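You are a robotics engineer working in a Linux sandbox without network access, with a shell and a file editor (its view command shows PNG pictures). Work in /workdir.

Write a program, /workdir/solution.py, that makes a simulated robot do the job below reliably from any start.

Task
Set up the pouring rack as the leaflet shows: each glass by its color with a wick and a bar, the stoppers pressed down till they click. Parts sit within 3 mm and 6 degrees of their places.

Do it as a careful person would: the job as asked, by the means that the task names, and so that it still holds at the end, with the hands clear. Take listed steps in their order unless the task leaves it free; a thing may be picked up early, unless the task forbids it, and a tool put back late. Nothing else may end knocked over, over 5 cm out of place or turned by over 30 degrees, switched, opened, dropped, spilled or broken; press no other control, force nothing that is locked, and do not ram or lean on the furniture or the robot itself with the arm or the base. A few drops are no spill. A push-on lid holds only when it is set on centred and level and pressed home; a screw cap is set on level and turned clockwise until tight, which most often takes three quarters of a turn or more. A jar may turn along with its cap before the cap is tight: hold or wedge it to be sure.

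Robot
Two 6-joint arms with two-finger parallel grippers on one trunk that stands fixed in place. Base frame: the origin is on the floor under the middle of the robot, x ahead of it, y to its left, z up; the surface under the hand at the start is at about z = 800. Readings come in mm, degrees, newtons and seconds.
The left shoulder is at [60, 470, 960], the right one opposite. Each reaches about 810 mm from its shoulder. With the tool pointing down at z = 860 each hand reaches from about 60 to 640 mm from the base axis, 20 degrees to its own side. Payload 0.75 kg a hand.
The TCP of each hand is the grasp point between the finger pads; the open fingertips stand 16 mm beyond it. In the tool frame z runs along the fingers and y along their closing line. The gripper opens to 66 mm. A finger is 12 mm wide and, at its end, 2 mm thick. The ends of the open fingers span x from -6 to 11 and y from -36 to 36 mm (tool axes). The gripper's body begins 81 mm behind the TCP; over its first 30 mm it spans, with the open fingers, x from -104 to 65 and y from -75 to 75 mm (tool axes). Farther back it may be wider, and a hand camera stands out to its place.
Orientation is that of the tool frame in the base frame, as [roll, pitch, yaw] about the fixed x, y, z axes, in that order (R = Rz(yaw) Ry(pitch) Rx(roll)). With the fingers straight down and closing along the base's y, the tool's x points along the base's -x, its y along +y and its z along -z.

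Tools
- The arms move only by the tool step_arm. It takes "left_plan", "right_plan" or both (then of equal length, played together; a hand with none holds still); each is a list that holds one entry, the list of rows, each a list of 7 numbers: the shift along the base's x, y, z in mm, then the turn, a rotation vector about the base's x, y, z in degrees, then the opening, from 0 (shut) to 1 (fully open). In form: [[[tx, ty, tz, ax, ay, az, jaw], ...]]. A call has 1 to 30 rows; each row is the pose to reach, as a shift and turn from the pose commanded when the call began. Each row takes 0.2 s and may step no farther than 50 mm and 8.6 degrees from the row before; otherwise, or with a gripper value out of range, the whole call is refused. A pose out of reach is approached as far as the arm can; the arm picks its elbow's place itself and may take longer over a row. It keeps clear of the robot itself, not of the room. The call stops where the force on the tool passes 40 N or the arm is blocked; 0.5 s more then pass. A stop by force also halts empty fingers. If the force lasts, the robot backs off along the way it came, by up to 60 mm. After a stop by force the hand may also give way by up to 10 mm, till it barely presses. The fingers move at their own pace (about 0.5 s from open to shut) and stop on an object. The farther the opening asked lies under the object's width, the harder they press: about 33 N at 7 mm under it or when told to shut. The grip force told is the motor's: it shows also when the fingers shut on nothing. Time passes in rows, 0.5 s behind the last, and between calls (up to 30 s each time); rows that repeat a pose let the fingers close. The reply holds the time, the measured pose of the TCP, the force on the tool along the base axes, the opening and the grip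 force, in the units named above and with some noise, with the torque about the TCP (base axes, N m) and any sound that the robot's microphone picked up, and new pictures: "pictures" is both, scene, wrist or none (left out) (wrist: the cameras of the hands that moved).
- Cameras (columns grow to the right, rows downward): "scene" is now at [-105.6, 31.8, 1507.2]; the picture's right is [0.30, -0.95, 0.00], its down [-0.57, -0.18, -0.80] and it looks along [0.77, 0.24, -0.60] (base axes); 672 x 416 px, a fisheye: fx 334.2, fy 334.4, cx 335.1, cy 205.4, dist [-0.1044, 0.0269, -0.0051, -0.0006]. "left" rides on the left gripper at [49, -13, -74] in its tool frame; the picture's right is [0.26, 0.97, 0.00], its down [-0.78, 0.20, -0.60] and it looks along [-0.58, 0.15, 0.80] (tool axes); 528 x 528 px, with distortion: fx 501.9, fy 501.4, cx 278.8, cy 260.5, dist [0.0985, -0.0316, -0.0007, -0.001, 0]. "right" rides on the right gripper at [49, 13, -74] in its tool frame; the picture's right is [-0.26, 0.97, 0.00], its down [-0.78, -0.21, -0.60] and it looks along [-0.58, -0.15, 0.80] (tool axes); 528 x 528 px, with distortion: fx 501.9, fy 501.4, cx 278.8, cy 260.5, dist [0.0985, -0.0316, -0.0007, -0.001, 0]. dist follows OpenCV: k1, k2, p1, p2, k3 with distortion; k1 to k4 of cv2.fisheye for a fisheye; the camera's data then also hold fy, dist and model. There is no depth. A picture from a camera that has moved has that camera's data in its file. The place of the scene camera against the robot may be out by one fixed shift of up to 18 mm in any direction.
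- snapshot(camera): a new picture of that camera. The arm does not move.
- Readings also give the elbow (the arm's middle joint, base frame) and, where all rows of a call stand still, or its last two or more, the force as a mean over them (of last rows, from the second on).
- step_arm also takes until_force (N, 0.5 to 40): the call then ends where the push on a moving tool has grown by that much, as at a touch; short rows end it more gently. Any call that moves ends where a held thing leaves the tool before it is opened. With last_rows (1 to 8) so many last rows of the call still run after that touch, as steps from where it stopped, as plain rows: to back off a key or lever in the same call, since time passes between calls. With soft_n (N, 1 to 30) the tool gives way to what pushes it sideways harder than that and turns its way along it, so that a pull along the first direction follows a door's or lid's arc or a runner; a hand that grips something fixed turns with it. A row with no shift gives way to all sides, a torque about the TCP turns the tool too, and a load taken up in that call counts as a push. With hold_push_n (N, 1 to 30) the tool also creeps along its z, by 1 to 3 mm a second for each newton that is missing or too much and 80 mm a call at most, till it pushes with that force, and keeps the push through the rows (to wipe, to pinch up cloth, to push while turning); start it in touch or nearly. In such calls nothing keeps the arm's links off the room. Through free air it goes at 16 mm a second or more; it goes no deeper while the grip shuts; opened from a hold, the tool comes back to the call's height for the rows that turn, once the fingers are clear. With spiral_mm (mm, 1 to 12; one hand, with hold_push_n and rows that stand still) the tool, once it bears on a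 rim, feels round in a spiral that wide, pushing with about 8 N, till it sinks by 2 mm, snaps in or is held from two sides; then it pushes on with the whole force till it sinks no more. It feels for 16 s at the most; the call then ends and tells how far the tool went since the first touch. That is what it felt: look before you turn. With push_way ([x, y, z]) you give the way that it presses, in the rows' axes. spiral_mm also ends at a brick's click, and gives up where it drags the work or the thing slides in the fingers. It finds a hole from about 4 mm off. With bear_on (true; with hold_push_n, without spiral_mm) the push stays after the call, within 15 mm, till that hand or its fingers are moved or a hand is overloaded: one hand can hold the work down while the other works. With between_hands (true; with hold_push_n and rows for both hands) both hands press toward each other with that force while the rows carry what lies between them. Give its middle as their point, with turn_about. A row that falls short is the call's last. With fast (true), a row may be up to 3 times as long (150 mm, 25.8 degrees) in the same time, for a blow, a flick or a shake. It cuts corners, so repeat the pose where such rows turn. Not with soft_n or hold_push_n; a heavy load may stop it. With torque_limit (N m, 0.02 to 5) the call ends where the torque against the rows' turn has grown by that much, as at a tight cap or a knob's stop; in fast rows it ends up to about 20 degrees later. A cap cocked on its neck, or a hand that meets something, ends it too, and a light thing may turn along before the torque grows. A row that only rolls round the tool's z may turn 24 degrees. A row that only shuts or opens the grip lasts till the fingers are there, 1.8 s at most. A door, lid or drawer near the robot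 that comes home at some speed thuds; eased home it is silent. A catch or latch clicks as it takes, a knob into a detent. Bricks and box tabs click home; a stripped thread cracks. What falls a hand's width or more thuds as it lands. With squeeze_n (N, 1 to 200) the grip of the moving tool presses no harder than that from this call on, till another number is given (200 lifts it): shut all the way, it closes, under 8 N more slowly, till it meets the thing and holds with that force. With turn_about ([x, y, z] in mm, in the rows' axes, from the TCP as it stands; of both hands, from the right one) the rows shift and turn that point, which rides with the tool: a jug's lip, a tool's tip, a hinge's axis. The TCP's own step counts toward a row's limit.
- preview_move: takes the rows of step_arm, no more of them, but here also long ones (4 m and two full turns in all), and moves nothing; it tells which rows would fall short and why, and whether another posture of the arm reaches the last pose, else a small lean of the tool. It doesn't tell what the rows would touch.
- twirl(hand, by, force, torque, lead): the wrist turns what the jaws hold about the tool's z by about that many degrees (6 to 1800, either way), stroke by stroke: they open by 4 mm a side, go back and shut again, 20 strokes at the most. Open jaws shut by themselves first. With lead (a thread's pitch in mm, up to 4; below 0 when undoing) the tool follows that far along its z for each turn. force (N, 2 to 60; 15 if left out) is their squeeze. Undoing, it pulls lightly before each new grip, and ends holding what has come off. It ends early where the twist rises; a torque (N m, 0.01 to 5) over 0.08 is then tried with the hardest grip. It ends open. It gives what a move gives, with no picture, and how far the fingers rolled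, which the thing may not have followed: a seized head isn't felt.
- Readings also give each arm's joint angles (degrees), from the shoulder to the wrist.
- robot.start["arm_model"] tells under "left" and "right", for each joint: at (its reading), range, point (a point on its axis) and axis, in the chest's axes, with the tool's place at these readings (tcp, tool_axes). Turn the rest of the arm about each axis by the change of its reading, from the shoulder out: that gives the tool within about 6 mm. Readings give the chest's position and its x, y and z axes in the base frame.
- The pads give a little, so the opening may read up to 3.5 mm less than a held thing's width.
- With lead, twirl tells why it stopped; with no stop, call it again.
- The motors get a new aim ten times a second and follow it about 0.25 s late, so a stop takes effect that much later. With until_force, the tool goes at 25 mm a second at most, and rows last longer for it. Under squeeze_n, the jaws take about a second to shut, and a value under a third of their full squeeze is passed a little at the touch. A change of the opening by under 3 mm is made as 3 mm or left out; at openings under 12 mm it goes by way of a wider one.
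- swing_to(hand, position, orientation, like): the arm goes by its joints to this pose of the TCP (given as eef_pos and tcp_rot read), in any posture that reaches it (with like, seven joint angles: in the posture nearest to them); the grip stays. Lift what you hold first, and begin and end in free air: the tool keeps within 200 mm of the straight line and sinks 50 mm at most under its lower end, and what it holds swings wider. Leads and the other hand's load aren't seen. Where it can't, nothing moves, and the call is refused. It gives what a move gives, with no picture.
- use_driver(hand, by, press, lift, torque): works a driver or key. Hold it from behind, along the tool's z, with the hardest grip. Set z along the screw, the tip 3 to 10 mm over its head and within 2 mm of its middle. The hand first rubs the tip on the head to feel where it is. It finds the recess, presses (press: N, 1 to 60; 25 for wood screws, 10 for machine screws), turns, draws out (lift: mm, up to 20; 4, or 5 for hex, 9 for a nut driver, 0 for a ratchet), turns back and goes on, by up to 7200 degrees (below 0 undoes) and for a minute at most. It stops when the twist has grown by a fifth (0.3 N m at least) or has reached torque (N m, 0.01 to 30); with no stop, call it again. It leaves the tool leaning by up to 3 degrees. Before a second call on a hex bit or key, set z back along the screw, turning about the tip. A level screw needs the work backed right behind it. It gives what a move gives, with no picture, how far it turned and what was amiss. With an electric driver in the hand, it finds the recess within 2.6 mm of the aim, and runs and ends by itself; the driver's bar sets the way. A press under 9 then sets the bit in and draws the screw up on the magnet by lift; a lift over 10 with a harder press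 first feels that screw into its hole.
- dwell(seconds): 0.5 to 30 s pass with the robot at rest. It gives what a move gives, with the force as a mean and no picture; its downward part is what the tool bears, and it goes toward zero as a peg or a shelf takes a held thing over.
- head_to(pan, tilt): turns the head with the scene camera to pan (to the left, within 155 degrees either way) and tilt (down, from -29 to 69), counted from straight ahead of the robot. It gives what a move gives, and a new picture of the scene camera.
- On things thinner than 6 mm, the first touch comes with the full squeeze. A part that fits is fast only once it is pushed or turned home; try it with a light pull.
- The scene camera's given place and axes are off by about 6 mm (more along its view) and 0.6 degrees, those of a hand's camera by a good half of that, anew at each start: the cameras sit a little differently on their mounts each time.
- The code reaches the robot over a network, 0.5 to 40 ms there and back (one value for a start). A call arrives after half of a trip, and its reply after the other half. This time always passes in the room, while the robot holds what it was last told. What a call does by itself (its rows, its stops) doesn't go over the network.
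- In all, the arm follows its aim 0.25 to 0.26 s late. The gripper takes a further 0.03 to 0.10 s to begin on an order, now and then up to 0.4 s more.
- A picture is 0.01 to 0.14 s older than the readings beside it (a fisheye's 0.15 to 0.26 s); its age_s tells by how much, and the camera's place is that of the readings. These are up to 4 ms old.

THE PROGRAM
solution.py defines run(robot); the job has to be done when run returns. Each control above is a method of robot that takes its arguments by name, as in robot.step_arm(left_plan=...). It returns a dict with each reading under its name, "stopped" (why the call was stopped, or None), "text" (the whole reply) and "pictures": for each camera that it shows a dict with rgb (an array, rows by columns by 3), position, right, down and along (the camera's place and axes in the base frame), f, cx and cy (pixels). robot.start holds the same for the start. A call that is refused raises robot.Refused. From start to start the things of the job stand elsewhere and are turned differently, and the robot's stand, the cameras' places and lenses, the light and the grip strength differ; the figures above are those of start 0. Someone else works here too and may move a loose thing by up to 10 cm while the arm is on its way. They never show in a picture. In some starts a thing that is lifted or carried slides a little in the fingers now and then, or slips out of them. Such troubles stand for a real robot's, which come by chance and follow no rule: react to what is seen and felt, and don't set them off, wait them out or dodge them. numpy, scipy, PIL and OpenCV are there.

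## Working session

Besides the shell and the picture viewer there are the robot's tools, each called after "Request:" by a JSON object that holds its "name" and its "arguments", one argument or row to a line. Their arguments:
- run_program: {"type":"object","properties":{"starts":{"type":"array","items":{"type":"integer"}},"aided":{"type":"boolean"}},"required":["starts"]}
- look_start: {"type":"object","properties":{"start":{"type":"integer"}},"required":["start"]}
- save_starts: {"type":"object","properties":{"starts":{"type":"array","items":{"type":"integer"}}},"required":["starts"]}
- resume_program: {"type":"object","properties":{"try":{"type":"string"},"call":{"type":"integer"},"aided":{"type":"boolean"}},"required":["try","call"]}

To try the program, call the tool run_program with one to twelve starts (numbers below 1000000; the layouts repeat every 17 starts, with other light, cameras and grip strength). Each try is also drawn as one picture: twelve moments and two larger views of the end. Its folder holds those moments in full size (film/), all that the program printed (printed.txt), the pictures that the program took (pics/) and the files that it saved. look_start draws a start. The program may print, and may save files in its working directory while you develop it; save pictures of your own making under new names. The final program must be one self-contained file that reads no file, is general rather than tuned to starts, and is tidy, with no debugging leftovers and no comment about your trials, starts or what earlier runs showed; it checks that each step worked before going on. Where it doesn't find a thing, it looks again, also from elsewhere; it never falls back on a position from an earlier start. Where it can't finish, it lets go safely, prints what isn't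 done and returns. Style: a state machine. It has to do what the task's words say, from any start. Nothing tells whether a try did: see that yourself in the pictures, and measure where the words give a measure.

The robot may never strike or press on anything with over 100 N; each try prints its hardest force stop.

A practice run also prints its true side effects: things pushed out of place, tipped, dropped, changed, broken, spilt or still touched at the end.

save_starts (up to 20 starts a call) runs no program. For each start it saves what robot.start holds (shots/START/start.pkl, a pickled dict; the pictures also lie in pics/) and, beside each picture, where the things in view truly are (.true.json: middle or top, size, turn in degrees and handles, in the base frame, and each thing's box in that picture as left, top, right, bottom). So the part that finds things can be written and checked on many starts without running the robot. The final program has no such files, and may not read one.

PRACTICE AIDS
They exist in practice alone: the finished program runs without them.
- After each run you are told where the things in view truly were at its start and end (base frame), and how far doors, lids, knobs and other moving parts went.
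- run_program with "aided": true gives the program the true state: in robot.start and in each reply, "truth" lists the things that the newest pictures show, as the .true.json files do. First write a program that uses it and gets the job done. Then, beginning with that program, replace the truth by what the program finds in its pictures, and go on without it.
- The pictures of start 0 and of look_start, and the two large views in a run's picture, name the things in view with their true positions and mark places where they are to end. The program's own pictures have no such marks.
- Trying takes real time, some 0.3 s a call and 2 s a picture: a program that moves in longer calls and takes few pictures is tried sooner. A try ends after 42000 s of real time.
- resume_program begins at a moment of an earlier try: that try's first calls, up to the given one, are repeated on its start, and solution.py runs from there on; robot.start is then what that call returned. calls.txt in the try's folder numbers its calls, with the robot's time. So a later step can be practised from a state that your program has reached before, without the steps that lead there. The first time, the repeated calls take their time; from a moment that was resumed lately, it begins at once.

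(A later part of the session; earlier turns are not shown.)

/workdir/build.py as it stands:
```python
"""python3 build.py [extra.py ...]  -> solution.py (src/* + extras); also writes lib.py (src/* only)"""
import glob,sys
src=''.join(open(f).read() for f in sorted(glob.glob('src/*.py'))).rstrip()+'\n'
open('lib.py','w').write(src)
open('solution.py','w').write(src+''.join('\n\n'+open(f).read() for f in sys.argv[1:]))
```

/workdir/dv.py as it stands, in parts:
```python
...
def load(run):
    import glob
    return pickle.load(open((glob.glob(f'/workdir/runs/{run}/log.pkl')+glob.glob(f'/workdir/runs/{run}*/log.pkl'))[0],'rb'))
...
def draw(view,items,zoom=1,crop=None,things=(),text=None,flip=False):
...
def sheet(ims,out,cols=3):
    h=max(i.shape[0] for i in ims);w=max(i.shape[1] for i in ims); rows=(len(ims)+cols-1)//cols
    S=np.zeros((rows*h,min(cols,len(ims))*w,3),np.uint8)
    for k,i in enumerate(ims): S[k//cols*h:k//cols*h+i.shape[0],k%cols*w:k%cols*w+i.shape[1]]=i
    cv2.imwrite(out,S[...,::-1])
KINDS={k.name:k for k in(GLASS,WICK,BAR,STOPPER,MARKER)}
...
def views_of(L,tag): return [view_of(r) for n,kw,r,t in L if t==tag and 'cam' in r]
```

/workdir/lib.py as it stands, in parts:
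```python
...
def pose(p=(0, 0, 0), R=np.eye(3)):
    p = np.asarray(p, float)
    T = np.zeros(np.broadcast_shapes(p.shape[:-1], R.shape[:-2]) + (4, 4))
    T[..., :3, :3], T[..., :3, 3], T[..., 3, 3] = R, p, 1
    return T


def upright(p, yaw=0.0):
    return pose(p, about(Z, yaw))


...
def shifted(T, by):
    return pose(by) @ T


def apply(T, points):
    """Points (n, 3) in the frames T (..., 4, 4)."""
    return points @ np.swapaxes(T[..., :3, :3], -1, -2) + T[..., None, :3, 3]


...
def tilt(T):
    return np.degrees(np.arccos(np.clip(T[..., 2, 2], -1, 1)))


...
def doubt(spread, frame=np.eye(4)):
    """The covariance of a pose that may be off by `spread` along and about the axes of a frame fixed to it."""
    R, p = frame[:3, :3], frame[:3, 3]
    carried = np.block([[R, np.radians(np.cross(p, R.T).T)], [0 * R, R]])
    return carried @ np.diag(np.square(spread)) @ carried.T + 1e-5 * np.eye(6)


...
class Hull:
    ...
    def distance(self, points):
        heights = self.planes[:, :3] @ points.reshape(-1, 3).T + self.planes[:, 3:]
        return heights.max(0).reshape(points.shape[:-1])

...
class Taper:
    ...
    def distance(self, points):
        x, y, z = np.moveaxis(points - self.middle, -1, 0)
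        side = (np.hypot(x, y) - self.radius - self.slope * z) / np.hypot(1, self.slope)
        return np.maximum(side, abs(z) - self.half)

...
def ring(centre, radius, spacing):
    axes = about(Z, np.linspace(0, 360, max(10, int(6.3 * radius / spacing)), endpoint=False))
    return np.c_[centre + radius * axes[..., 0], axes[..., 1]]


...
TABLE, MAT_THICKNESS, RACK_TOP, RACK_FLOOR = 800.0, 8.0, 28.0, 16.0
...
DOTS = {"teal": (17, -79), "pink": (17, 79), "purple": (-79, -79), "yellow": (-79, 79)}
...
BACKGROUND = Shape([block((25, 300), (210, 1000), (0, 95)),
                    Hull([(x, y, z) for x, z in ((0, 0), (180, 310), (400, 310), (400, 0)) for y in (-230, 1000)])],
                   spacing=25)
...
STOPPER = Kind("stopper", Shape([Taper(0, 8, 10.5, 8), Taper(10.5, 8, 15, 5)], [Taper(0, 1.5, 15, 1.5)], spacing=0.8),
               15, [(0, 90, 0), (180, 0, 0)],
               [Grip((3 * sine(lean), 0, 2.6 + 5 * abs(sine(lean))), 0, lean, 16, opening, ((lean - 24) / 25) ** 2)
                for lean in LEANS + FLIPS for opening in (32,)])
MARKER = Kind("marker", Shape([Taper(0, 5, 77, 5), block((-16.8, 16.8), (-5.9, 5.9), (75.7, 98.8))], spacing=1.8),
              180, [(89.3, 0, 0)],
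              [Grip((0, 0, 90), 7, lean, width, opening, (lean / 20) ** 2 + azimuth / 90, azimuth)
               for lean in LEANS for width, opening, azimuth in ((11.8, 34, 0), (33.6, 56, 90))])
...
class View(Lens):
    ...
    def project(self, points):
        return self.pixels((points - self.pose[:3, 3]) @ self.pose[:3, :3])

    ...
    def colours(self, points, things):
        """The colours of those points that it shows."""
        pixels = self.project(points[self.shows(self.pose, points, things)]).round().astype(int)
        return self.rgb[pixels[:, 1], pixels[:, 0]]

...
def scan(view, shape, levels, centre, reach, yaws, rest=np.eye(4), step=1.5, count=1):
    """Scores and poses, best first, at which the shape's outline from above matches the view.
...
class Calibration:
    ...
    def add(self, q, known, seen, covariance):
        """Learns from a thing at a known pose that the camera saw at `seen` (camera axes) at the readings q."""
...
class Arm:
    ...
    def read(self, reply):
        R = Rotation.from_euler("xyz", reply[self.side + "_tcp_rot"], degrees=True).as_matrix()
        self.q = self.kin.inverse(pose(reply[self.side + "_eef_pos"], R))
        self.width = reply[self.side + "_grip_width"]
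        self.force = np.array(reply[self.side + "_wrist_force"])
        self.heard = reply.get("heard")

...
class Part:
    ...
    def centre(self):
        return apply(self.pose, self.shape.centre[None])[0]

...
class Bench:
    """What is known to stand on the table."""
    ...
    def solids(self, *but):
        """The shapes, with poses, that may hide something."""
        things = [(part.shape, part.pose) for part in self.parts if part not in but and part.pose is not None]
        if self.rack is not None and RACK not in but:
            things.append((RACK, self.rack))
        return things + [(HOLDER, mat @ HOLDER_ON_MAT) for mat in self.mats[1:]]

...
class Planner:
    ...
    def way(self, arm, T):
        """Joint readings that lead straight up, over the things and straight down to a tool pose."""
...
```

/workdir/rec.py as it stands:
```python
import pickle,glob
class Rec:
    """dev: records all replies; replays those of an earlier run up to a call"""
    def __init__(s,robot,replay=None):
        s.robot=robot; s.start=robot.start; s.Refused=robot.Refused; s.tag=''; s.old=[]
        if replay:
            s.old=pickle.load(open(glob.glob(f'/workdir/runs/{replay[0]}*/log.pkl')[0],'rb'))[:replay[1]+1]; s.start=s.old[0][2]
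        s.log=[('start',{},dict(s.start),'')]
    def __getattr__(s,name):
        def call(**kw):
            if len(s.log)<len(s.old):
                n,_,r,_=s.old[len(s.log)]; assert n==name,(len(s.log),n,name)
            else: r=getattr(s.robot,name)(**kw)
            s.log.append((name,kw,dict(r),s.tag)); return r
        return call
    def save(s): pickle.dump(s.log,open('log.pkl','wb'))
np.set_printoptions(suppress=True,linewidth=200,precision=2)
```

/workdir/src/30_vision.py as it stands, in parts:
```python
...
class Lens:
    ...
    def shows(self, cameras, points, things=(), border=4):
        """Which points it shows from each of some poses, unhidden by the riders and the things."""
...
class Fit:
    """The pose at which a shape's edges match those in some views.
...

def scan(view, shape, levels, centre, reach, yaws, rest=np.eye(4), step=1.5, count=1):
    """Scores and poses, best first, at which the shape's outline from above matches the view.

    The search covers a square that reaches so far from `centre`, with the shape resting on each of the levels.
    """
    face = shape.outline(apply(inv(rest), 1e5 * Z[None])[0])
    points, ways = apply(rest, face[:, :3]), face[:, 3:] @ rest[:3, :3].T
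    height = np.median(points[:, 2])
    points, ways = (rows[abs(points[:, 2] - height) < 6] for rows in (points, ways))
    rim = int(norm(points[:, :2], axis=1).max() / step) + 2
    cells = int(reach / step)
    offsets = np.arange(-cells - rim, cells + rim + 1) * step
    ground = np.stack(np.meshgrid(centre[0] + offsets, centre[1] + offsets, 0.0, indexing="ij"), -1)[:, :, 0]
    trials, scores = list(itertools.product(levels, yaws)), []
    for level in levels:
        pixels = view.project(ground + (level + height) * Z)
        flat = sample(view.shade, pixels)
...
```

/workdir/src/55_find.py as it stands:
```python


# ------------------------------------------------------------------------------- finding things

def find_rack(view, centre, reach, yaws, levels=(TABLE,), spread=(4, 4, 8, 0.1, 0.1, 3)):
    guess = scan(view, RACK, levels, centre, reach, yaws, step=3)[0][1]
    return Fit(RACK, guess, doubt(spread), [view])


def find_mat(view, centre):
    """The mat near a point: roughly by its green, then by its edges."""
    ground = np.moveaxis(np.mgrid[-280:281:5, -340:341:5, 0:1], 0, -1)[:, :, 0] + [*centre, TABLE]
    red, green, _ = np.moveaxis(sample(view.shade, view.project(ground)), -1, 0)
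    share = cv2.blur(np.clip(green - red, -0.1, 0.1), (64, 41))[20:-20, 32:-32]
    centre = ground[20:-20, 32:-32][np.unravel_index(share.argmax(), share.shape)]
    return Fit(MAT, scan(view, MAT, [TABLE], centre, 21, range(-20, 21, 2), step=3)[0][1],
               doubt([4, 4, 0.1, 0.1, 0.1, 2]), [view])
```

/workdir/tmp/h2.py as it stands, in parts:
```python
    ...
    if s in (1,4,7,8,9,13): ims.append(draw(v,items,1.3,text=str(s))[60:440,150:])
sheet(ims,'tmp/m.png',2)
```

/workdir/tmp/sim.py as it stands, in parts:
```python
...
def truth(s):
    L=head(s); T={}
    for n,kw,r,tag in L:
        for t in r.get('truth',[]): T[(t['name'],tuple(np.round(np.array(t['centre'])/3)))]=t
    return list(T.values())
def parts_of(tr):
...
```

Request:
{"name": "run_program", "arguments": {
  "starts": [21,6,8,9,13,15],
  "aided": true
}}

```text
start 21: the program ran to its end; ended at 207 s after 102 calls; force stops 0; side effects: none; picture: runs/016_start21/film.png
truly, at the start (base frame, mm): pouring rack middle [430.0, -130.0, 814.0], turned -90.0 degrees; pink votive glass middle [491.0, 39.0, 841.0], turned -77.0 degrees; votive wick middle [357.0, 277.0, 857.0], turned -87.0 degrees; wick bar middle [474.0, -272.0, 811.0], turned -52.0 degrees; teal votive glass middle [502.0, 310.0, 841.0], turned 89.0 degrees; votive wick middle [361.0, 199.0, 857.0], turned -87.0 degrees; wick bar middle [475.0, -355.0, 814.0], turned 0.0 degrees; yellow votive glass middle [459.0, 126.0, 841.0], turned -87.0 degrees; votive wick middle [364.0, 121.0, 857.0], turned -87.0 degrees; wick bar middle [511.0, -424.0, 814.0], turned 137.0 degrees; purple votive glass middle [451.0, 220.0, 841.0], turned -106.0 degrees; votive wick middle [368.0, 43.0, 857.0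], turned -87.0 degrees; wick bar middle [475.0, -475.0, 814.0], turned 0.0 degrees; scent marker middle [389.0, -431.0, 857.0], turned -38.0 degrees; wick stopper middle [360.0, -244.0, 807.0], turned -159.0 degrees; wick stopper middle [319.0, -429.0, 807.0], turned 154.0 degrees
truly, at the end (base frame, mm): pouring rack middle [430.0, -130.0, 814.0], turned -90.0 degrees; pink votive glass middle [491.0, 39.0, 841.0], turned -77.0 degrees; votive wick middle [357.0, 277.0, 857.0], turned -87.0 degrees; wick bar middle [474.0, -272.0, 811.0], turned -52.0 degrees; teal votive glass middle [502.0, 310.0, 841.0], turned 89.0 degrees; votive wick middle [361.0, 199.0, 857.0], turned -87.0 degrees; wick bar middle [475.0, -355.0, 814.0], turned 0.0 degrees; yellow votive glass middle [459.0, 126.0, 841.0], turned -87.0 degrees; votive wick middle [364.0, 121.0, 857.0], turned -87.0 degrees; wick bar middle [511.0, -424.0, 814.0], turned 137.0 degrees; purple votive glass middle [451.0, 220.0, 841.0], turned -106.0 degrees; votive wick middle [368.0, 43.0, 857.0], turned -87.0 degrees; wick bar middle [475.0, -475.0, 814.0], turned 0.0 degrees; scent marker middle [389.0, -431.0, 857.0], turned -38.0 degrees; wick stopper middle [360.0, -244.0, 807.0], turned -159.0 degrees; wick stopper middle [315.0, -338.0, 807.0], turned 154.0 degrees
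calibrate 4 [27.3  2.   0.4  0.4  0.8  0.5  0.7  0.2  0.4  0.2  1.1  0.2] [15.4  3.3  3.3  0.4  0.4  0.9  0.3  0.5  0.7  0.4  0.3  0.2]
survey 59 103 cpu 2

start 6: the program ran to its end; ended at 200 s after 98 calls; force stops 0; side effects: none; picture: runs/016_start6/film.png
truly, at the start (base frame, mm): pouring rack middle [420.0, -74.0, 814.0], turned 7.0 degrees; pink votive glass middle [481.0, 104.0, 841.0], turned 177.0 degrees; votive wick middle [354.0, 335.0, 857.0], turned -88.0 degrees; wick bar middle [487.0, -212.0, 814.0], turned -10.0 degrees; teal votive glass middle [495.0, 348.0, 841.0], turned 151.0 degrees; votive wick middle [357.0, 257.0, 857.0], turned -88.0 degrees; wick bar middle [509.0, -312.0, 811.0], turned -167.0 degrees; yellow votive glass middle [455.0, 183.0, 841.0], turned -88.0 degrees; votive wick middle [360.0, 180.0, 857.0], turned -88.0 degrees; wick bar middle [472.0, -356.0, 814.0], turned -1.0 degrees; purple votive glass middle [452.0, 261.0, 841.0], turned -88.0 degrees; votive wick middle [364.0, 102.0, 857.0], turned -88.0 degrees; wick bar middle [424.0, -431.0, 814.0], turned -118.0 degrees; scent marker middle [329.0, -327.0, 857.0], turned 64.0 degrees; wick stopper middle [305.0, -241.0, 807.0], turned -147.0 degrees; wick stopper middle [343.0, -280.0, 815.0], turned 42.0 degrees
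truly, at the end (base frame, mm): pouring rack middle [420.0, -74.0, 814.0], turned 7.0 degrees; pink votive glass middle [481.0, 104.0, 841.0], turned 177.0 degrees; votive wick middle [354.0, 335.0, 857.0], turned -88.0 degrees; wick bar middle [487.0, -212.0, 814.0], turned -10.0 degrees; teal votive glass middle [495.0, 348.0, 841.0], turned 151.0 degrees; votive wick middle [357.0, 257.0, 857.0], turned -88.0 degrees; wick bar middle [509.0, -312.0, 811.0], turned -167.0 degrees; yellow votive glass middle [455.0, 183.0, 841.0], turned -88.0 degrees; votive wick middle [360.0, 180.0, 857.0], turned -88.0 degrees; wick bar middle [472.0, -356.0, 814.0], turned -1.0 degrees; purple votive glass middle [452.0, 261.0, 841.0], turned -88.0 degrees; votive wick middle [364.0, 102.0, 857.0], turned -88.0 degrees; wick bar middle [424.0, -431.0, 814.0], turned -118.0 degrees; scent marker middle [329.0, -327.0, 857.0], turned 64.0 degrees; wick stopper middle [305.0, -241.0, 807.0], turned -147.0 degrees; wick stopper middle [343.0, -280.0, 815.0], turned 42.0 degrees
calibrate 4 [4.2 2.6 0.6 1.4 0.3 0.3 0.5 0.3 0.4 0.5 0.5 0.6] [25.4  4.2  1.8  1.5  0.4  0.5  0.9  0.5  0.5  0.8  0.4  0.5]
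survey 57 99 cpu 2

start 8: the program ran to its end; ended at 204 s after 98 calls; force stops 0; side effects: none; picture: runs/016_start8/film.png
truly, at the start (base frame, mm): pouring rack middle [393.0, -27.0, 814.0], turned -88.0 degrees; pink votive glass middle [430.0, 122.0, 841.0], turned -93.0 degrees; votive wick middle [323.0, 381.0, 857.0], turned -94.0 degrees; wick bar middle [430.0, -183.0, 814.0], turned -52.0 degrees; teal votive glass middle [412.0, 431.0, 838.0], turned -149.0 degrees; votive wick middle [318.0, 304.0, 857.0], turned -94.0 degrees; wick bar middle [408.0, -255.0, 814.0], turned 3.0 degrees; yellow votive glass middle [386.0, 230.0, 841.0], turned -93.0 degrees; votive wick middle [313.0, 226.0, 857.0], turned -94.0 degrees; wick bar middle [411.0, -315.0, 814.0], turned 3.0 degrees; purple votive glass middle [413.0, 297.0, 841.0], turned -94.0 degrees; votive wick middle [308.0, 148.0, 857.0], turned -94.0 degrees; wick bar middle [414.0, -375.0, 814.0], turned 3.0 degrees; scent marker middle [461.0, -420.0, 857.0], turned 55.0 degrees; wick stopper middle [342.0, -178.0, 815.0], turned -90.0 degrees; wick stopper middle [335.0, -326.0, 815.0], turned -43.0 degrees
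truly, at the end (base frame, mm): pouring rack middle [393.0, -27.0, 814.0], turned -88.0 degrees; pink votive glass middle [430.0, 122.0, 841.0], turned -93.0 degrees; votive wick middle [323.0, 381.0, 857.0], turned -94.0 degrees; wick bar middle [430.0, -183.0, 814.0], turned -52.0 degrees; teal votive glass middle [412.0, 431.0, 838.0], turned -149.0 degrees; votive wick middle [318.0, 304.0, 857.0], turned -94.0 degrees; wick bar middle [408.0, -255.0, 814.0], turned 3.0 degrees; yellow votive glass middle [386.0, 230.0, 841.0], turned -93.0 degrees; votive wick middle [313.0, 226.0, 857.0], turned -94.0 degrees; wick bar middle [411.0, -315.0, 814.0], turned 3.0 degrees; purple votive glass middle [413.0, 297.0, 841.0], turned -94.0 degrees; votive wick middle [308.0, 148.0, 857.0], turned -94.0 degrees; wick bar middle [414.0, -375.0, 814.0], turned 3.0 degrees; scent marker middle [461.0, -420.0, 857.0], turned 55.0 degrees; wick stopper middle [342.0, -178.0, 815.0], turned -90.0 degrees; wick stopper middle [335.0, -326.0, 815.0], turned -43.0 degrees
calibrate 4 [22.2  2.   0.7  1.4  0.3  0.8  0.5  0.7  0.1  0.1  0.4  0.4] [14.9  6.1  0.9  0.8  0.4  0.3  0.3  0.3  0.3  0.2  0.1  0.3]
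survey 57 99 cpu 2

start 9: the program ran to its end; ended at 196 s after 99 calls; force stops 0; side effects: none; picture: runs/016_start9/film.png
truly, at the start (base frame, mm): pouring rack middle [429.0, -88.0, 814.0], turned -87.0 degrees; pink votive glass middle [507.0, 65.0, 841.0], turned -61.0 degrees; votive wick middle [361.0, 329.0, 857.0], turned -89.0 degrees; wick bar middle [452.0, -243.0, 814.0], turned 19.0 degrees; teal votive glass middle [479.0, 373.0, 841.0], turned 31.0 degrees; votive wick middle [362.0, 251.0, 857.0], turned -89.0 degrees; wick bar middle [475.0, -305.0, 814.0], turned 0.0 degrees; yellow votive glass middle [445.0, 179.0, 841.0], turned 87.0 degrees; votive wick middle [363.0, 173.0, 857.0], turned -89.0 degrees; wick bar middle [475.0, -365.0, 814.0], turned 0.0 degrees; purple votive glass middle [491.0, 288.0, 841.0], turned 168.0 degrees; votive wick middle [364.0, 95.0, 857.0], turned -89.0 degrees; wick bar middle [486.0, -437.0, 814.0], turned -167.0 degrees; scent marker middle [523.0, -244.0, 857.0], turned 156.0 degrees; wick stopper middle [357.0, -282.0, 815.0], turned -81.0 degrees; wick stopper middle [403.0, -304.0, 815.0], turned -67.0 degrees
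truly, at the end (base frame, mm): pouring rack middle [429.0, -88.0, 814.0], turned -87.0 degrees; pink votive glass middle [507.0, 65.0, 841.0], turned -61.0 degrees; votive wick middle [361.0, 329.0, 857.0], turned -89.0 degrees; wick bar middle [452.0, -243.0, 814.0], turned 19.0 degrees; teal votive glass middle [479.0, 373.0, 841.0], turned 31.0 degrees; votive wick middle [362.0, 251.0, 857.0], turned -89.0 degrees; wick bar middle [475.0, -305.0, 814.0], turned 0.0 degrees; yellow votive glass middle [445.0, 179.0, 841.0], turned 87.0 degrees; votive wick middle [363.0, 173.0, 857.0], turned -89.0 degrees; wick bar middle [475.0, -365.0, 814.0], turned 0.0 degrees; purple votive glass middle [491.0, 288.0, 841.0], turned 168.0 degrees; votive wick middle [364.0, 95.0, 857.0], turned -89.0 degrees; wick bar middle [486.0, -437.0, 814.0], turned -167.0 degrees; scent marker middle [523.0, -244.0, 857.0], turned 156.0 degrees; wick stopper middle [396.0, -381.0, 815.0], turned 157.0 degrees; wick stopper middle [341.0, -539.0, 807.0], turned -43.0 degrees
calibrate 5 [9.5 1.8 5.7 0.5 0.6 0.2 0.4 0.3 0.3 0.2 0.2 0.2] [8.4 1.6 1.1 0.5 0.6 0.3 0.3 0.4 0.3 0.3 0.2 0.6]
survey 61 100 cpu 2

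start 13: the program ran to its end; ended at 210 s after 100 calls; force stops 0; side effects: none; picture: runs/016_start13/film.png
truly, at the start (base frame, mm): pouring rack middle [357.0, -19.0, 814.0], turned -92.0 degrees; pink votive glass middle [447.0, 127.0, 841.0], turned -15.0 degrees; votive wick middle [311.0, 373.0, 857.0], turned -89.0 degrees; wick bar middle [457.0, -177.0, 814.0], turned -3.0 degrees; teal votive glass middle [437.0, 435.0, 837.0], turned 97.0 degrees; votive wick middle [312.0, 295.0, 857.0], turned -89.0 degrees; wick bar middle [447.0, -239.0, 814.0], turned 158.0 degrees; yellow votive glass middle [409.0, 219.0, 841.0], turned -89.0 degrees; votive wick middle [314.0, 217.0, 857.0], turned -89.0 degrees; wick bar middle [427.0, -312.0, 814.0], turned -1.0 degrees; purple votive glass middle [398.0, 349.0, 841.0], turned 139.0 degrees; votive wick middle [316.0, 139.0, 857.0], turned -89.0 degrees; wick bar middle [428.0, -394.0, 814.0], turned 156.0 degrees; scent marker middle [384.0, -490.0, 849.0], turned 79.0 degrees; wick stopper middle [290.0, -329.0, 815.0], turned 65.0 degrees; wick stopper middle [267.0, -399.0, 807.0], turned 106.0 degrees
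truly, at the end (base frame, mm): pouring rack middle [357.0, -19.0, 814.0], turned -92.0 degrees; pink votive glass middle [447.0, 127.0, 841.0], turned -15.0 degrees; votive wick middle [311.0, 373.0, 857.0], turned -89.0 degrees; wick bar middle [457.0, -177.0, 814.0], turned -3.0 degrees; teal votive glass middle [437.0, 435.0, 837.0], turned 97.0 degrees; votive wick middle [312.0, 295.0, 857.0], turned -89.0 degrees; wick bar middle [447.0, -239.0, 814.0], turned 158.0 degrees; yellow votive glass middle [409.0, 219.0, 841.0], turned -89.0 degrees; votive wick middle [314.0, 217.0, 857.0], turned -89.0 degrees; wick bar middle [427.0, -312.0, 814.0], turned -1.0 degrees; purple votive glass middle [398.0, 349.0, 841.0], turned 139.0 degrees; votive wick middle [316.0, 139.0, 857.0], turned -89.0 degrees; wick bar middle [428.0, -394.0, 814.0], turned 156.0 degrees; scent marker middle [384.0, -490.0, 849.0], turned 79.0 degrees; wick stopper middle [290.0, -329.0, 815.0], turned 65.0 degrees; wick stopper middle [267.0, -399.0, 807.0], turned 106.0 degrees
calibrate 4 [16.9  2.   1.9  0.6  0.5  0.2  0.5  0.3  0.2  1.2  0.3  0.4] [17.4  4.9  1.7  0.3  0.7  0.3  0.3  0.2  0.3  0.3  0.4  0.5]
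survey 59 101 cpu 2

start 15: the program ran to its end; ended at 195 s after 99 calls; force stops 0; side effects: none; picture: runs/016_start15/film.png
truly, at the start (base frame, mm): pouring rack middle [430.0, -30.0, 814.0], turned -90.0 degrees; pink votive glass middle [492.0, 130.0, 841.0], turned -155.0 degrees; votive wick middle [361.0, 388.0, 857.0], turned -90.0 degrees; wick bar middle [482.0, -170.0, 811.0], turned 144.0 degrees; teal votive glass middle [456.0, 389.0, 841.0], turned -90.0 degrees; votive wick middle [362.0, 310.0, 857.0], turned -90.0 degrees; wick bar middle [475.0, -255.0, 814.0], turned 0.0 degrees; yellow votive glass middle [509.0, 239.0, 841.0], turned 6.0 degrees; votive wick middle [363.0, 232.0, 857.0], turned -90.0 degrees; wick bar middle [509.0, -323.0, 814.0], turned -149.0 degrees; purple votive glass middle [430.0, 263.0, 841.0], turned 2.0 degrees; votive wick middle [363.0, 154.0, 857.0], turned -90.0 degrees; wick bar middle [475.0, -375.0, 814.0], turned 0.0 degrees; scent marker middle [409.0, -182.0, 857.0], turned -36.0 degrees; wick stopper middle [402.0, -230.0, 815.0], turned -67.0 degrees; wick stopper middle [317.0, -333.0, 807.0], turned -90.0 degrees
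truly, at the end (base frame, mm): pouring rack middle [430.0, -30.0, 814.0], turned -90.0 degrees; pink votive glass middle [492.0, 130.0, 841.0], turned -155.0 degrees; votive wick middle [361.0, 388.0, 857.0], turned -90.0 degrees; wick bar middle [482.0, -170.0, 811.0], turned 144.0 degrees; teal votive glass middle [456.0, 389.0, 841.0], turned -90.0 degrees; votive wick middle [362.0, 310.0, 857.0], turned -90.0 degrees; wick bar middle [475.0, -255.0, 814.0], turned 0.0 degrees; yellow votive glass middle [509.0, 239.0, 841.0], turned 6.0 degrees; votive wick middle [363.0, 232.0, 857.0], turned -90.0 degrees; wick bar middle [509.0, -323.0, 814.0], turned -149.0 degrees; purple votive glass middle [430.0, 263.0, 841.0], turned 2.0 degrees; votive wick middle [363.0, 154.0, 857.0], turned -90.0 degrees; wick bar middle [475.0, -375.0, 814.0], turned 0.0 degrees; scent marker middle [409.0, -182.0, 857.0], turned -36.0 degrees; wick stopper middle [317.0, -333.0, 807.0], turned -90.0 degrees; wick stopper middle [398.0, -385.0, 815.0], turned 145.0 degrees
calibrate 4 [28.8  3.3  3.7  0.7  0.6  0.3  0.2  0.3  0.4  0.5  0.3  0.2] [19.5  1.1  2.4  0.6  0.7  0.6  0.2  0.5  0.3  0.3  0.3  0.7]
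survey 59 100 cpu 2
```

```bash
cd /workdir
cat > tmp/d1.py <<'E'
import sys; sys.path.insert(0,'/workdir'); sys.path.insert(0,'/workdir/tmp')
from dv import *
from sim import parts_of
def setup(run):
    L=load(run); B=[r['bench'] for n,kw,r,t in L if 'bench' in r][-1]; b=Bench(); b.rack,b.mats,b.leaflet=B['rack'],B['mats'],B['leaflet']
    T={}
    for n,kw,r,tag in L:
        for t in r.get('truth',[]): T[(t['name'],tuple(t['centre']))]=t
    tr=list(T.values()); t=[t for t in tr if t['name']=='pouring rack'][0]; D=b.rack@inv(upright([*t['centre'][:2],800],t['yaw']+90))
    ps=parts_of(tr)
    for p in ps: p.pose=D@p.pose
    return L,b,ps
if __name__=='__main__':
  for run in sys.argv[1:]:
    L,b,ps=setup(run); V=views_of(L,'survey'); print(run,len(ps))
    for kind in KINDS.values():
        H=[]; t0=time.time()
        for v in V:
            c=v.pose[:3,3]+v.pose[:3,2]*(830-v.pose[2,3])/v.pose[2,2]
            for sc,T in scan(v,kind.shape,[808],c,180,[0] if kind.round else range(0,180,6),count=5):
                d=[norm((p.pose-T)[:2,3]) for p in ps if p.kind is kind]; H.append((sc,np.argmin(d),min(d)))
        good=[sorted([round(float(h[0]),2) for h in H if h[1]==i and h[2]<14])[::-1][:2] for i in range(len(d))]
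        print('  ',kind.name,good,'false',sorted([round(float(h[0]),2) for h in H if h[2]>14])[::-1][:40:5],'%.1f'%(time.time()-t0))
E
export OMP_NUM_THREADS=1 OPENBLAS_NUM_THREADS=1; python3 tmp/d1.py 015_start7 016_start21 016_start8 016_start13
```

```text
015_start7 17
   glass [[0.84, 0.75], [0.82, 0.81], [0.9, 0.88], [0.83, 0.75]] false [0.67, 0.51, 0.48, 0.42, 0.37, 0.35, 0.34, 0.33] 0.5
   wick [[0.67, 0.55], [0.66, 0.47], [0.59, 0.57], [0.59, 0.46]] false [0.81, 0.73, 0.66, 0.63, 0.61, 0.55, 0.52, 0.47] 0.5
   bar [[0.88, 0.86], [0.88, 0.87], [0.88, 0.81], [0.83, 0.78]] false [0.72, 0.69, 0.68, 0.67, 0.66, 0.63, 0.61, 0.59] 7.2
   stopper [[0.65, 0.61], [0.79, 0.77], [0.68, 0.61], [0.71, 0.58]] false [0.74, 0.65, 0.63, 0.5, 0.44, 0.43, 0.4, 0.37] 0.4Traceback (most recent call last):
  File "/workdir/tmp/d1.py", line 20, in <module>
    for sc,T in scan(v,kind.shape,[808],c,180,[0] if kind.round else range(0,180,6),count=5):
                ~~~~^^^^^^^^^^^^^^^^^^^^^^^^^^^^^^^^^^^^^^^^^^^^^^^^^^^^^^^^^^^^^^^^^^^^^^^^
  File "/workdir/lib.py", line 482, in scan
    rim = int(norm(points[:, :2], axis=1).max() / step) + 2
              ~~~~~~~~~~~~~~~~~~~~~~~~~~~~~~~^^
    return umr_maximum(a, axis, None, out, keepdims, initial, where)
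ValueError: zero-size array to reduction operation maximum which has no identity
```

```bash
cd /workdir && python3 - <<'E'
p='src/30_vision.py'; s=open(p).read()
s=s.replace("    height = np.median(points[:, 2])\n","    height = points[(norm(points[:, :2], axis=1) + 0.01 * points[:, 2]).argmax(), 2]\n")
s=s.replace("def scan(view, shape, levels, centre, reach, yaws, rest=np.eye(4), step=1.5, count=1):","def scan(view, shape, levels, centre, reach, yaws, rest=np.eye(4), step=2.0, count=1):")
open(p,'w').write(s)
E
cat >> src/55_find.py <<'E'


def unsure(kind, T, shift, lean, turn):
    """The covariance of a resting part that may be off by a shift, and lean or be turned about its middle."""
    frame = pose(kind.shape.centre, T[:3, :3].T)
    return doubt([shift, shift, min(shift, 3), lean, lean, 0 if kind.round and tilt(T) < 10 else turn], frame)


def hints(bench, view, kind, rest):
    """Scores and poses at which a view may show a part resting in this way."""
    eye, axis = view.pose[:3, 3], view.pose[:3, 2]
    period = 360 if tilt(rest) > 45 and tilt(rest) < 135 else 1 if kind.round else 180
    yaws = np.arange(0, period, 30 if kind is STOPPER else 7.5)
    level = TABLE + MAT_THICKNESS
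    for score, T in scan(view, kind.shape, [level], eye + axis * (level + 25 - eye[2]) / axis[2], 180, yaws, rest, count=6):
        sight = apply(T, kind.shape.centre[None])[0] - eye
        yield score, shifted(T, sight * (bench.level(T[None, :3, 3])[0] - level) / sight[2])
E
python3 build.py rec.py dev.py; cat > tmp/d2.py <<'E'
import sys; sys.path.insert(0,'/workdir'); sys.path.insert(0,'/workdir/tmp')
from d1 import *
for run in sys.argv[1:]:
    L,b,ps=setup(run); V=views_of(L,'survey'); print(run,len(ps))
    for kind in KINDS.values():
        t0=time.time(); H=sorted([h for v in V for h in hints(b,v,kind,kind.rests[0])],key=lambda h:-h[0]); tried=[]; o=[[],[]]
        for sc,T in H:
            if len(tried)>=12: break
            if any(norm((T-U)[:3,3])<12 for U in tried): continue
            if BACKGROUND.distance(apply(inv(b.leaflet),T[None,:3,3]+5*Z))[0]<0: continue
            tried.append(T); b.parts=[p for p in ps if p.kind is not kind and list(KINDS.values()).index(p.kind)<list(KINDS.values()).index(kind)]
            vs=[v for v in V if v.shows(v.pose,apply(T,kind.shape.skin[::5])).mean()>.5]
            f=Fit(kind.shape,T,unsure(kind,T,3,{'glass':5,'bar':4,'stopper':3}.get(kind.name,1),4),vs,b.solids())
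            d=[norm(p.centre-apply(f.pose,kind.shape.centre[None])[0]) for p in ps if p.kind is kind]
            o[int(min(d)>16)].append(f'{f.matched:.2f}/{len(vs)}'+(f'/{min(d):.1f}/t{tilt(f.pose):.0f}' if min(d)<16 else ''))
        print('  ',kind.name,*o[0],'| false',*sorted(o[1])[::-1][:4],'%.0fs'%(time.time()-t0),flush=True)
E
export OMP_NUM_THREADS=1 OPENBLAS_NUM_THREADS=1; python3 tmp/d2.py 015_start7 016_start21 016_start8 > tmp/o1 & python3 tmp/d2.py 016_start13 016_start6 016_start9 > tmp/o2; wait; cat tmp/o1 tmp/o2
```

```text
015_start7 17
   glass 0.88/3/0.8/t1 0.87/4/1.0/t0 0.85/3/1.1/t0 0.89/4/0.8/t0 | false 0.23/4 0.22/3 0.21/4 0.21/4 2s
   wick 0.94/4/1.9/t0 0.88/6/1.8/t0 | false 0.34/5 0.34/4 0.34/3 0.29/5 2s
   bar 0.80/5/1.9/t2 0.89/4/1.8/t1 0.87/3/1.9/t0 0.88/4/3.5/t8 | false 0.65/5 0.51/5 0.51/4 0.38/5 3s
   stopper 0.83/5/1.5/t1 0.84/5/1.5/t0 0.58/4/1.8/t4 0.84/3/2.1/t0 | false 0.86/4 0.60/4 0.00/5 0.00/4 1s
   marker 0.90/3/1.7/t0 0.91/3/1.8/t0 | false 0.36/3 0.34/4 0.26/4 0.20/4 3s
016_start21 17
   glass 0.89/5/1.2/t0 0.88/4/0.9/t0 0.91/4/1.1/t0 0.86/4/0.7/t0 | false 0.25/3 0.24/4 0.24/4 0.24/3 2s
   wick 0.94/4/1.0/t1 0.84/6/1.8/t0 | false 0.37/5 0.33/6 0.32/4 0.30/6 2s
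   bar 0.78/6/1.4/t1 0.76/6/1.2/t0 0.70/6/1.2/t0 0.76/5/3.7/t8 | false 0.62/5 0.53/3 0.45/4 0.45/4 3s
   stopper 0.66/5/1.1/t0 0.68/6/2.0/t2 0.69/6/1.9/t2 0.55/7/1.1/t6 | false 0.61/3 0.00/5 0.00/5 0.00/4 1s
   marker 0.77/4/1.8/t2 | false 0.44/1 0.27/3 0.22/5 0.22/4 3s
016_start8 17
   glass 0.90/6/0.9/t0 0.92/6/1.1/t0 0.85/3/0.6/t0 0.50/5/7.7/t11 | false 0.29/3 0.20/3 0.20/3 0.19/4 1s
   wick 0.82/4/2.0/t0 0.85/6/1.2/t0 | false 0.39/6 0.34/4 0.30/6 0.28/4 2s
   bar 0.89/5/1.8/t0 0.87/6/1.7/t2 0.80/5/1.9/t2 0.87/5/1.4/t5 | false 0.66/4 0.54/5 0.54/5 0.54/3 3s
   stopper 0.85/6/1.7/t0 0.87/6/1.3/t1 0.88/4/1.5/t1 0.83/4/2.5/t1 | false 0.50/3 0.00/5 0.00/5 0.00/4 1s
   marker | false 0.51/2 0.39/4 0.36/4 0.34/3 3s
016_start13 17
   glass 0.94/5/2.1/t0 0.88/4/2.6/t0 0.87/4/1.6/t0 0.42/4/5.6/t8 | false 0.34/2 0.26/4 0.24/2 0.22/3 2s
   wick 0.87/4/2.4/t0 0.90/4/2.3/t0 | false 0.41/3 0.38/3 0.30/2 0.29/5 2s
   bar 0.84/8/2.4/t2 0.87/7/2.2/t1 0.82/7/2.9/t1 0.94/6/1.6/t1 | false 0.56/5 0.55/1 0.52/4 0.49/1 4s
   stopper 0.82/5/1.5/t1 0.84/6/2.2/t1 0.88/5/3.0/t1 0.84/6/2.2/t1 0.88/5/3.0/t0 0.59/3/3.5/t4 | false 0.60/5 0.00/6 0.00/5 0.00/3 1s
   marker 0.86/5/3.7/t0 | false 0.48/1 0.37/2 0.35/3 0.35/2 3s
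016_start6 17
   glass 0.94/5/2.0/t0 0.91/4/0.8/t0 0.89/3/2.2/t0 0.90/3/1.8/t1 | false 0.32/3 0.30/3 0.26/3 0.21/3 2s
   wick 0.84/5/2.0/t0 0.91/4/2.6/t0 | false 0.42/4 0.35/5 0.30/4 0.27/4 2s
   bar 0.80/7/2.4/t0 0.87/6/3.5/t0 0.81/6/3.6/t6 0.85/6/2.0/t0 0.86/6/2.0/t0 | false 0.59/4 0.56/3 0.52/3 0.45/4 4s
   stopper 0.83/4/1.8/t1 0.72/7/3.1/t1 0.84/5/4.0/t1 0.63/4/1.1/t4 | false 0.62/5 0.40/4 0.32/4 0.00/4 1s
   marker 0.79/4/3.0/t0 | false 0.78/1 0.72/1 0.58/1 0.37/3 3s
016_start9 17
   glass 0.92/3/1.3/t0 0.87/5/1.9/t0 0.90/5/1.5/t0 0.91/3/1.2/t0 | false 0.32/2 0.29/2 0.29/2 0.22/5 1s
   wick 0.93/5/1.4/t0 0.86/4/1.3/t1 | false 0.35/3 0.35/3 0.33/5 0.32/2 1s
   bar 0.88/7/1.7/t0 0.81/6/1.4/t1 0.90/4/1.3/t4 0.84/3/2.3/t1 | false 0.58/5 0.45/3 0.45/1 0.40/4 3s
   stopper 0.89/3/1.2/t0 0.93/3/1.8/t0 0.90/5/1.3/t0 0.83/3/2.7/t2 | false 0.57/3 0.00/4 0.00/4 0.00/3 1s
   marker 0.90/3/1.2/t0 | false 0.34/4 0.33/4 0.33/3 0.24/4 3s
```

```bash
cd /workdir && cat > tmp/d3.py <<'E'
import sys; sys.path.insert(0,'/workdir'); sys.path.insert(0,'/workdir/tmp')
from d1 import *
SW={'glass':ring(np.r_[0,0,50.],23,12)[:,:3],'bar':np.array([[x,0,9.] for x in(-24,-16,16,24)]),'stopper':ring(np.r_[0,0,7.],4,12)[:,:3],'marker':np.array([[x,0,88.] for x in(-9,0,9)])}
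for run in sys.argv[1:]:
    L,b,ps=setup(run); V=views_of(L,'survey'); C=views_of(L,'calibrate'); o=run
    col=lambda pts,V:np.median(np.vstack([v.colours(pts,[]) for v in V]),0).round().astype(int).tolist()
    seen=set()
    for p in ps:
        if p.kind.name in SW and str(p) not in seen: seen.add(str(p)); o+=f' {str(p)[:4]}{col(apply(p.pose,SW[p.kind.name]),V)}'
    o+='\n     dots '+' '.join(f'{k[:4]}{col(apply(b.rack,ring(np.r_[d,28.],4,12)[:,:3]),C[-9:])}' for k,d in DOTS.items())
    print(o.replace(', ',','))
L,b,ps=setup('016_start8'); V=views_of(L,'survey'); m=[p for p in ps if p.kind is MARKER][0]
sheet([draw(v,[(MARKER.shape,m.pose)],1,(v.project(m.centre),130)) for v in V if v.side=='right'],'tmp/m.png',5)
E
python3 tmp/d3.py 015_start7 016_start21 016_start8 016_start13 016_start6 016_start9 016_start15
```

```text
015_start7 pink[152,112,92] bar[255,247,212] teal[87,98,82] yell[125,92,43] purp[106,93,101] mark[121,118,114] stop[227,99,86]
     dots teal[147,176,158] pink[221,163,148] purp[200,164,197] yell[245,238,184]
016_start21 pink[154,112,95] bar[215,201,171] teal[95,113,92] yell[155,133,73] purp[103,93,99] mark[67,59,58] stop[185,83,77]
     dots teal[157,195,178] pink[248,201,186] purp[202,173,208] yell[251,242,174]
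016_start8 pink[112,71,59] bar[249,227,196] teal[78,90,76] yell[130,109,58] purp[91,75,89] mark[76,68,65] stop[201,79,69]
     dots teal[134,162,147] pink[211,176,162] purp[173,142,171] yell[213,207,181]
016_start13 pink[141,108,94] bar[237,220,192] teal[84,117,107] yell[131,114,66] purp[100,88,112] mark[79,78,79] stop[178,74,68]
     dots teal[149,198,190] pink[235,198,190] purp[203,184,232] yell[254,246,154]
016_start6 pink[133,98,85] bar[235,220,182] teal[85,96,77] yell[124,106,64] purp[111,90,115] mark[55,54,50] stop[179,73,62]
     dots teal[119,148,134] pink[219,194,183] purp[168,141,171] yell[220,197,121]
016_start9 pink[124,94,79] bar[214,200,172] teal[67,79,72] yell[119,109,64] purp[88,76,89] mark[55,54,53] stop[162,70,64]
     dots teal[117,158,151] pink[194,159,153] purp[161,143,182] yell[238,216,133]
016_start15 pink[139,96,77] bar[227,192,154] teal[76,91,78] yell[136,100,48] purp[88,70,79] mark[55,49,43] stop[166,58,48]
     dots teal[120,143,128] pink[226,168,152] purp[167,133,160] yell[255,232,176]
```

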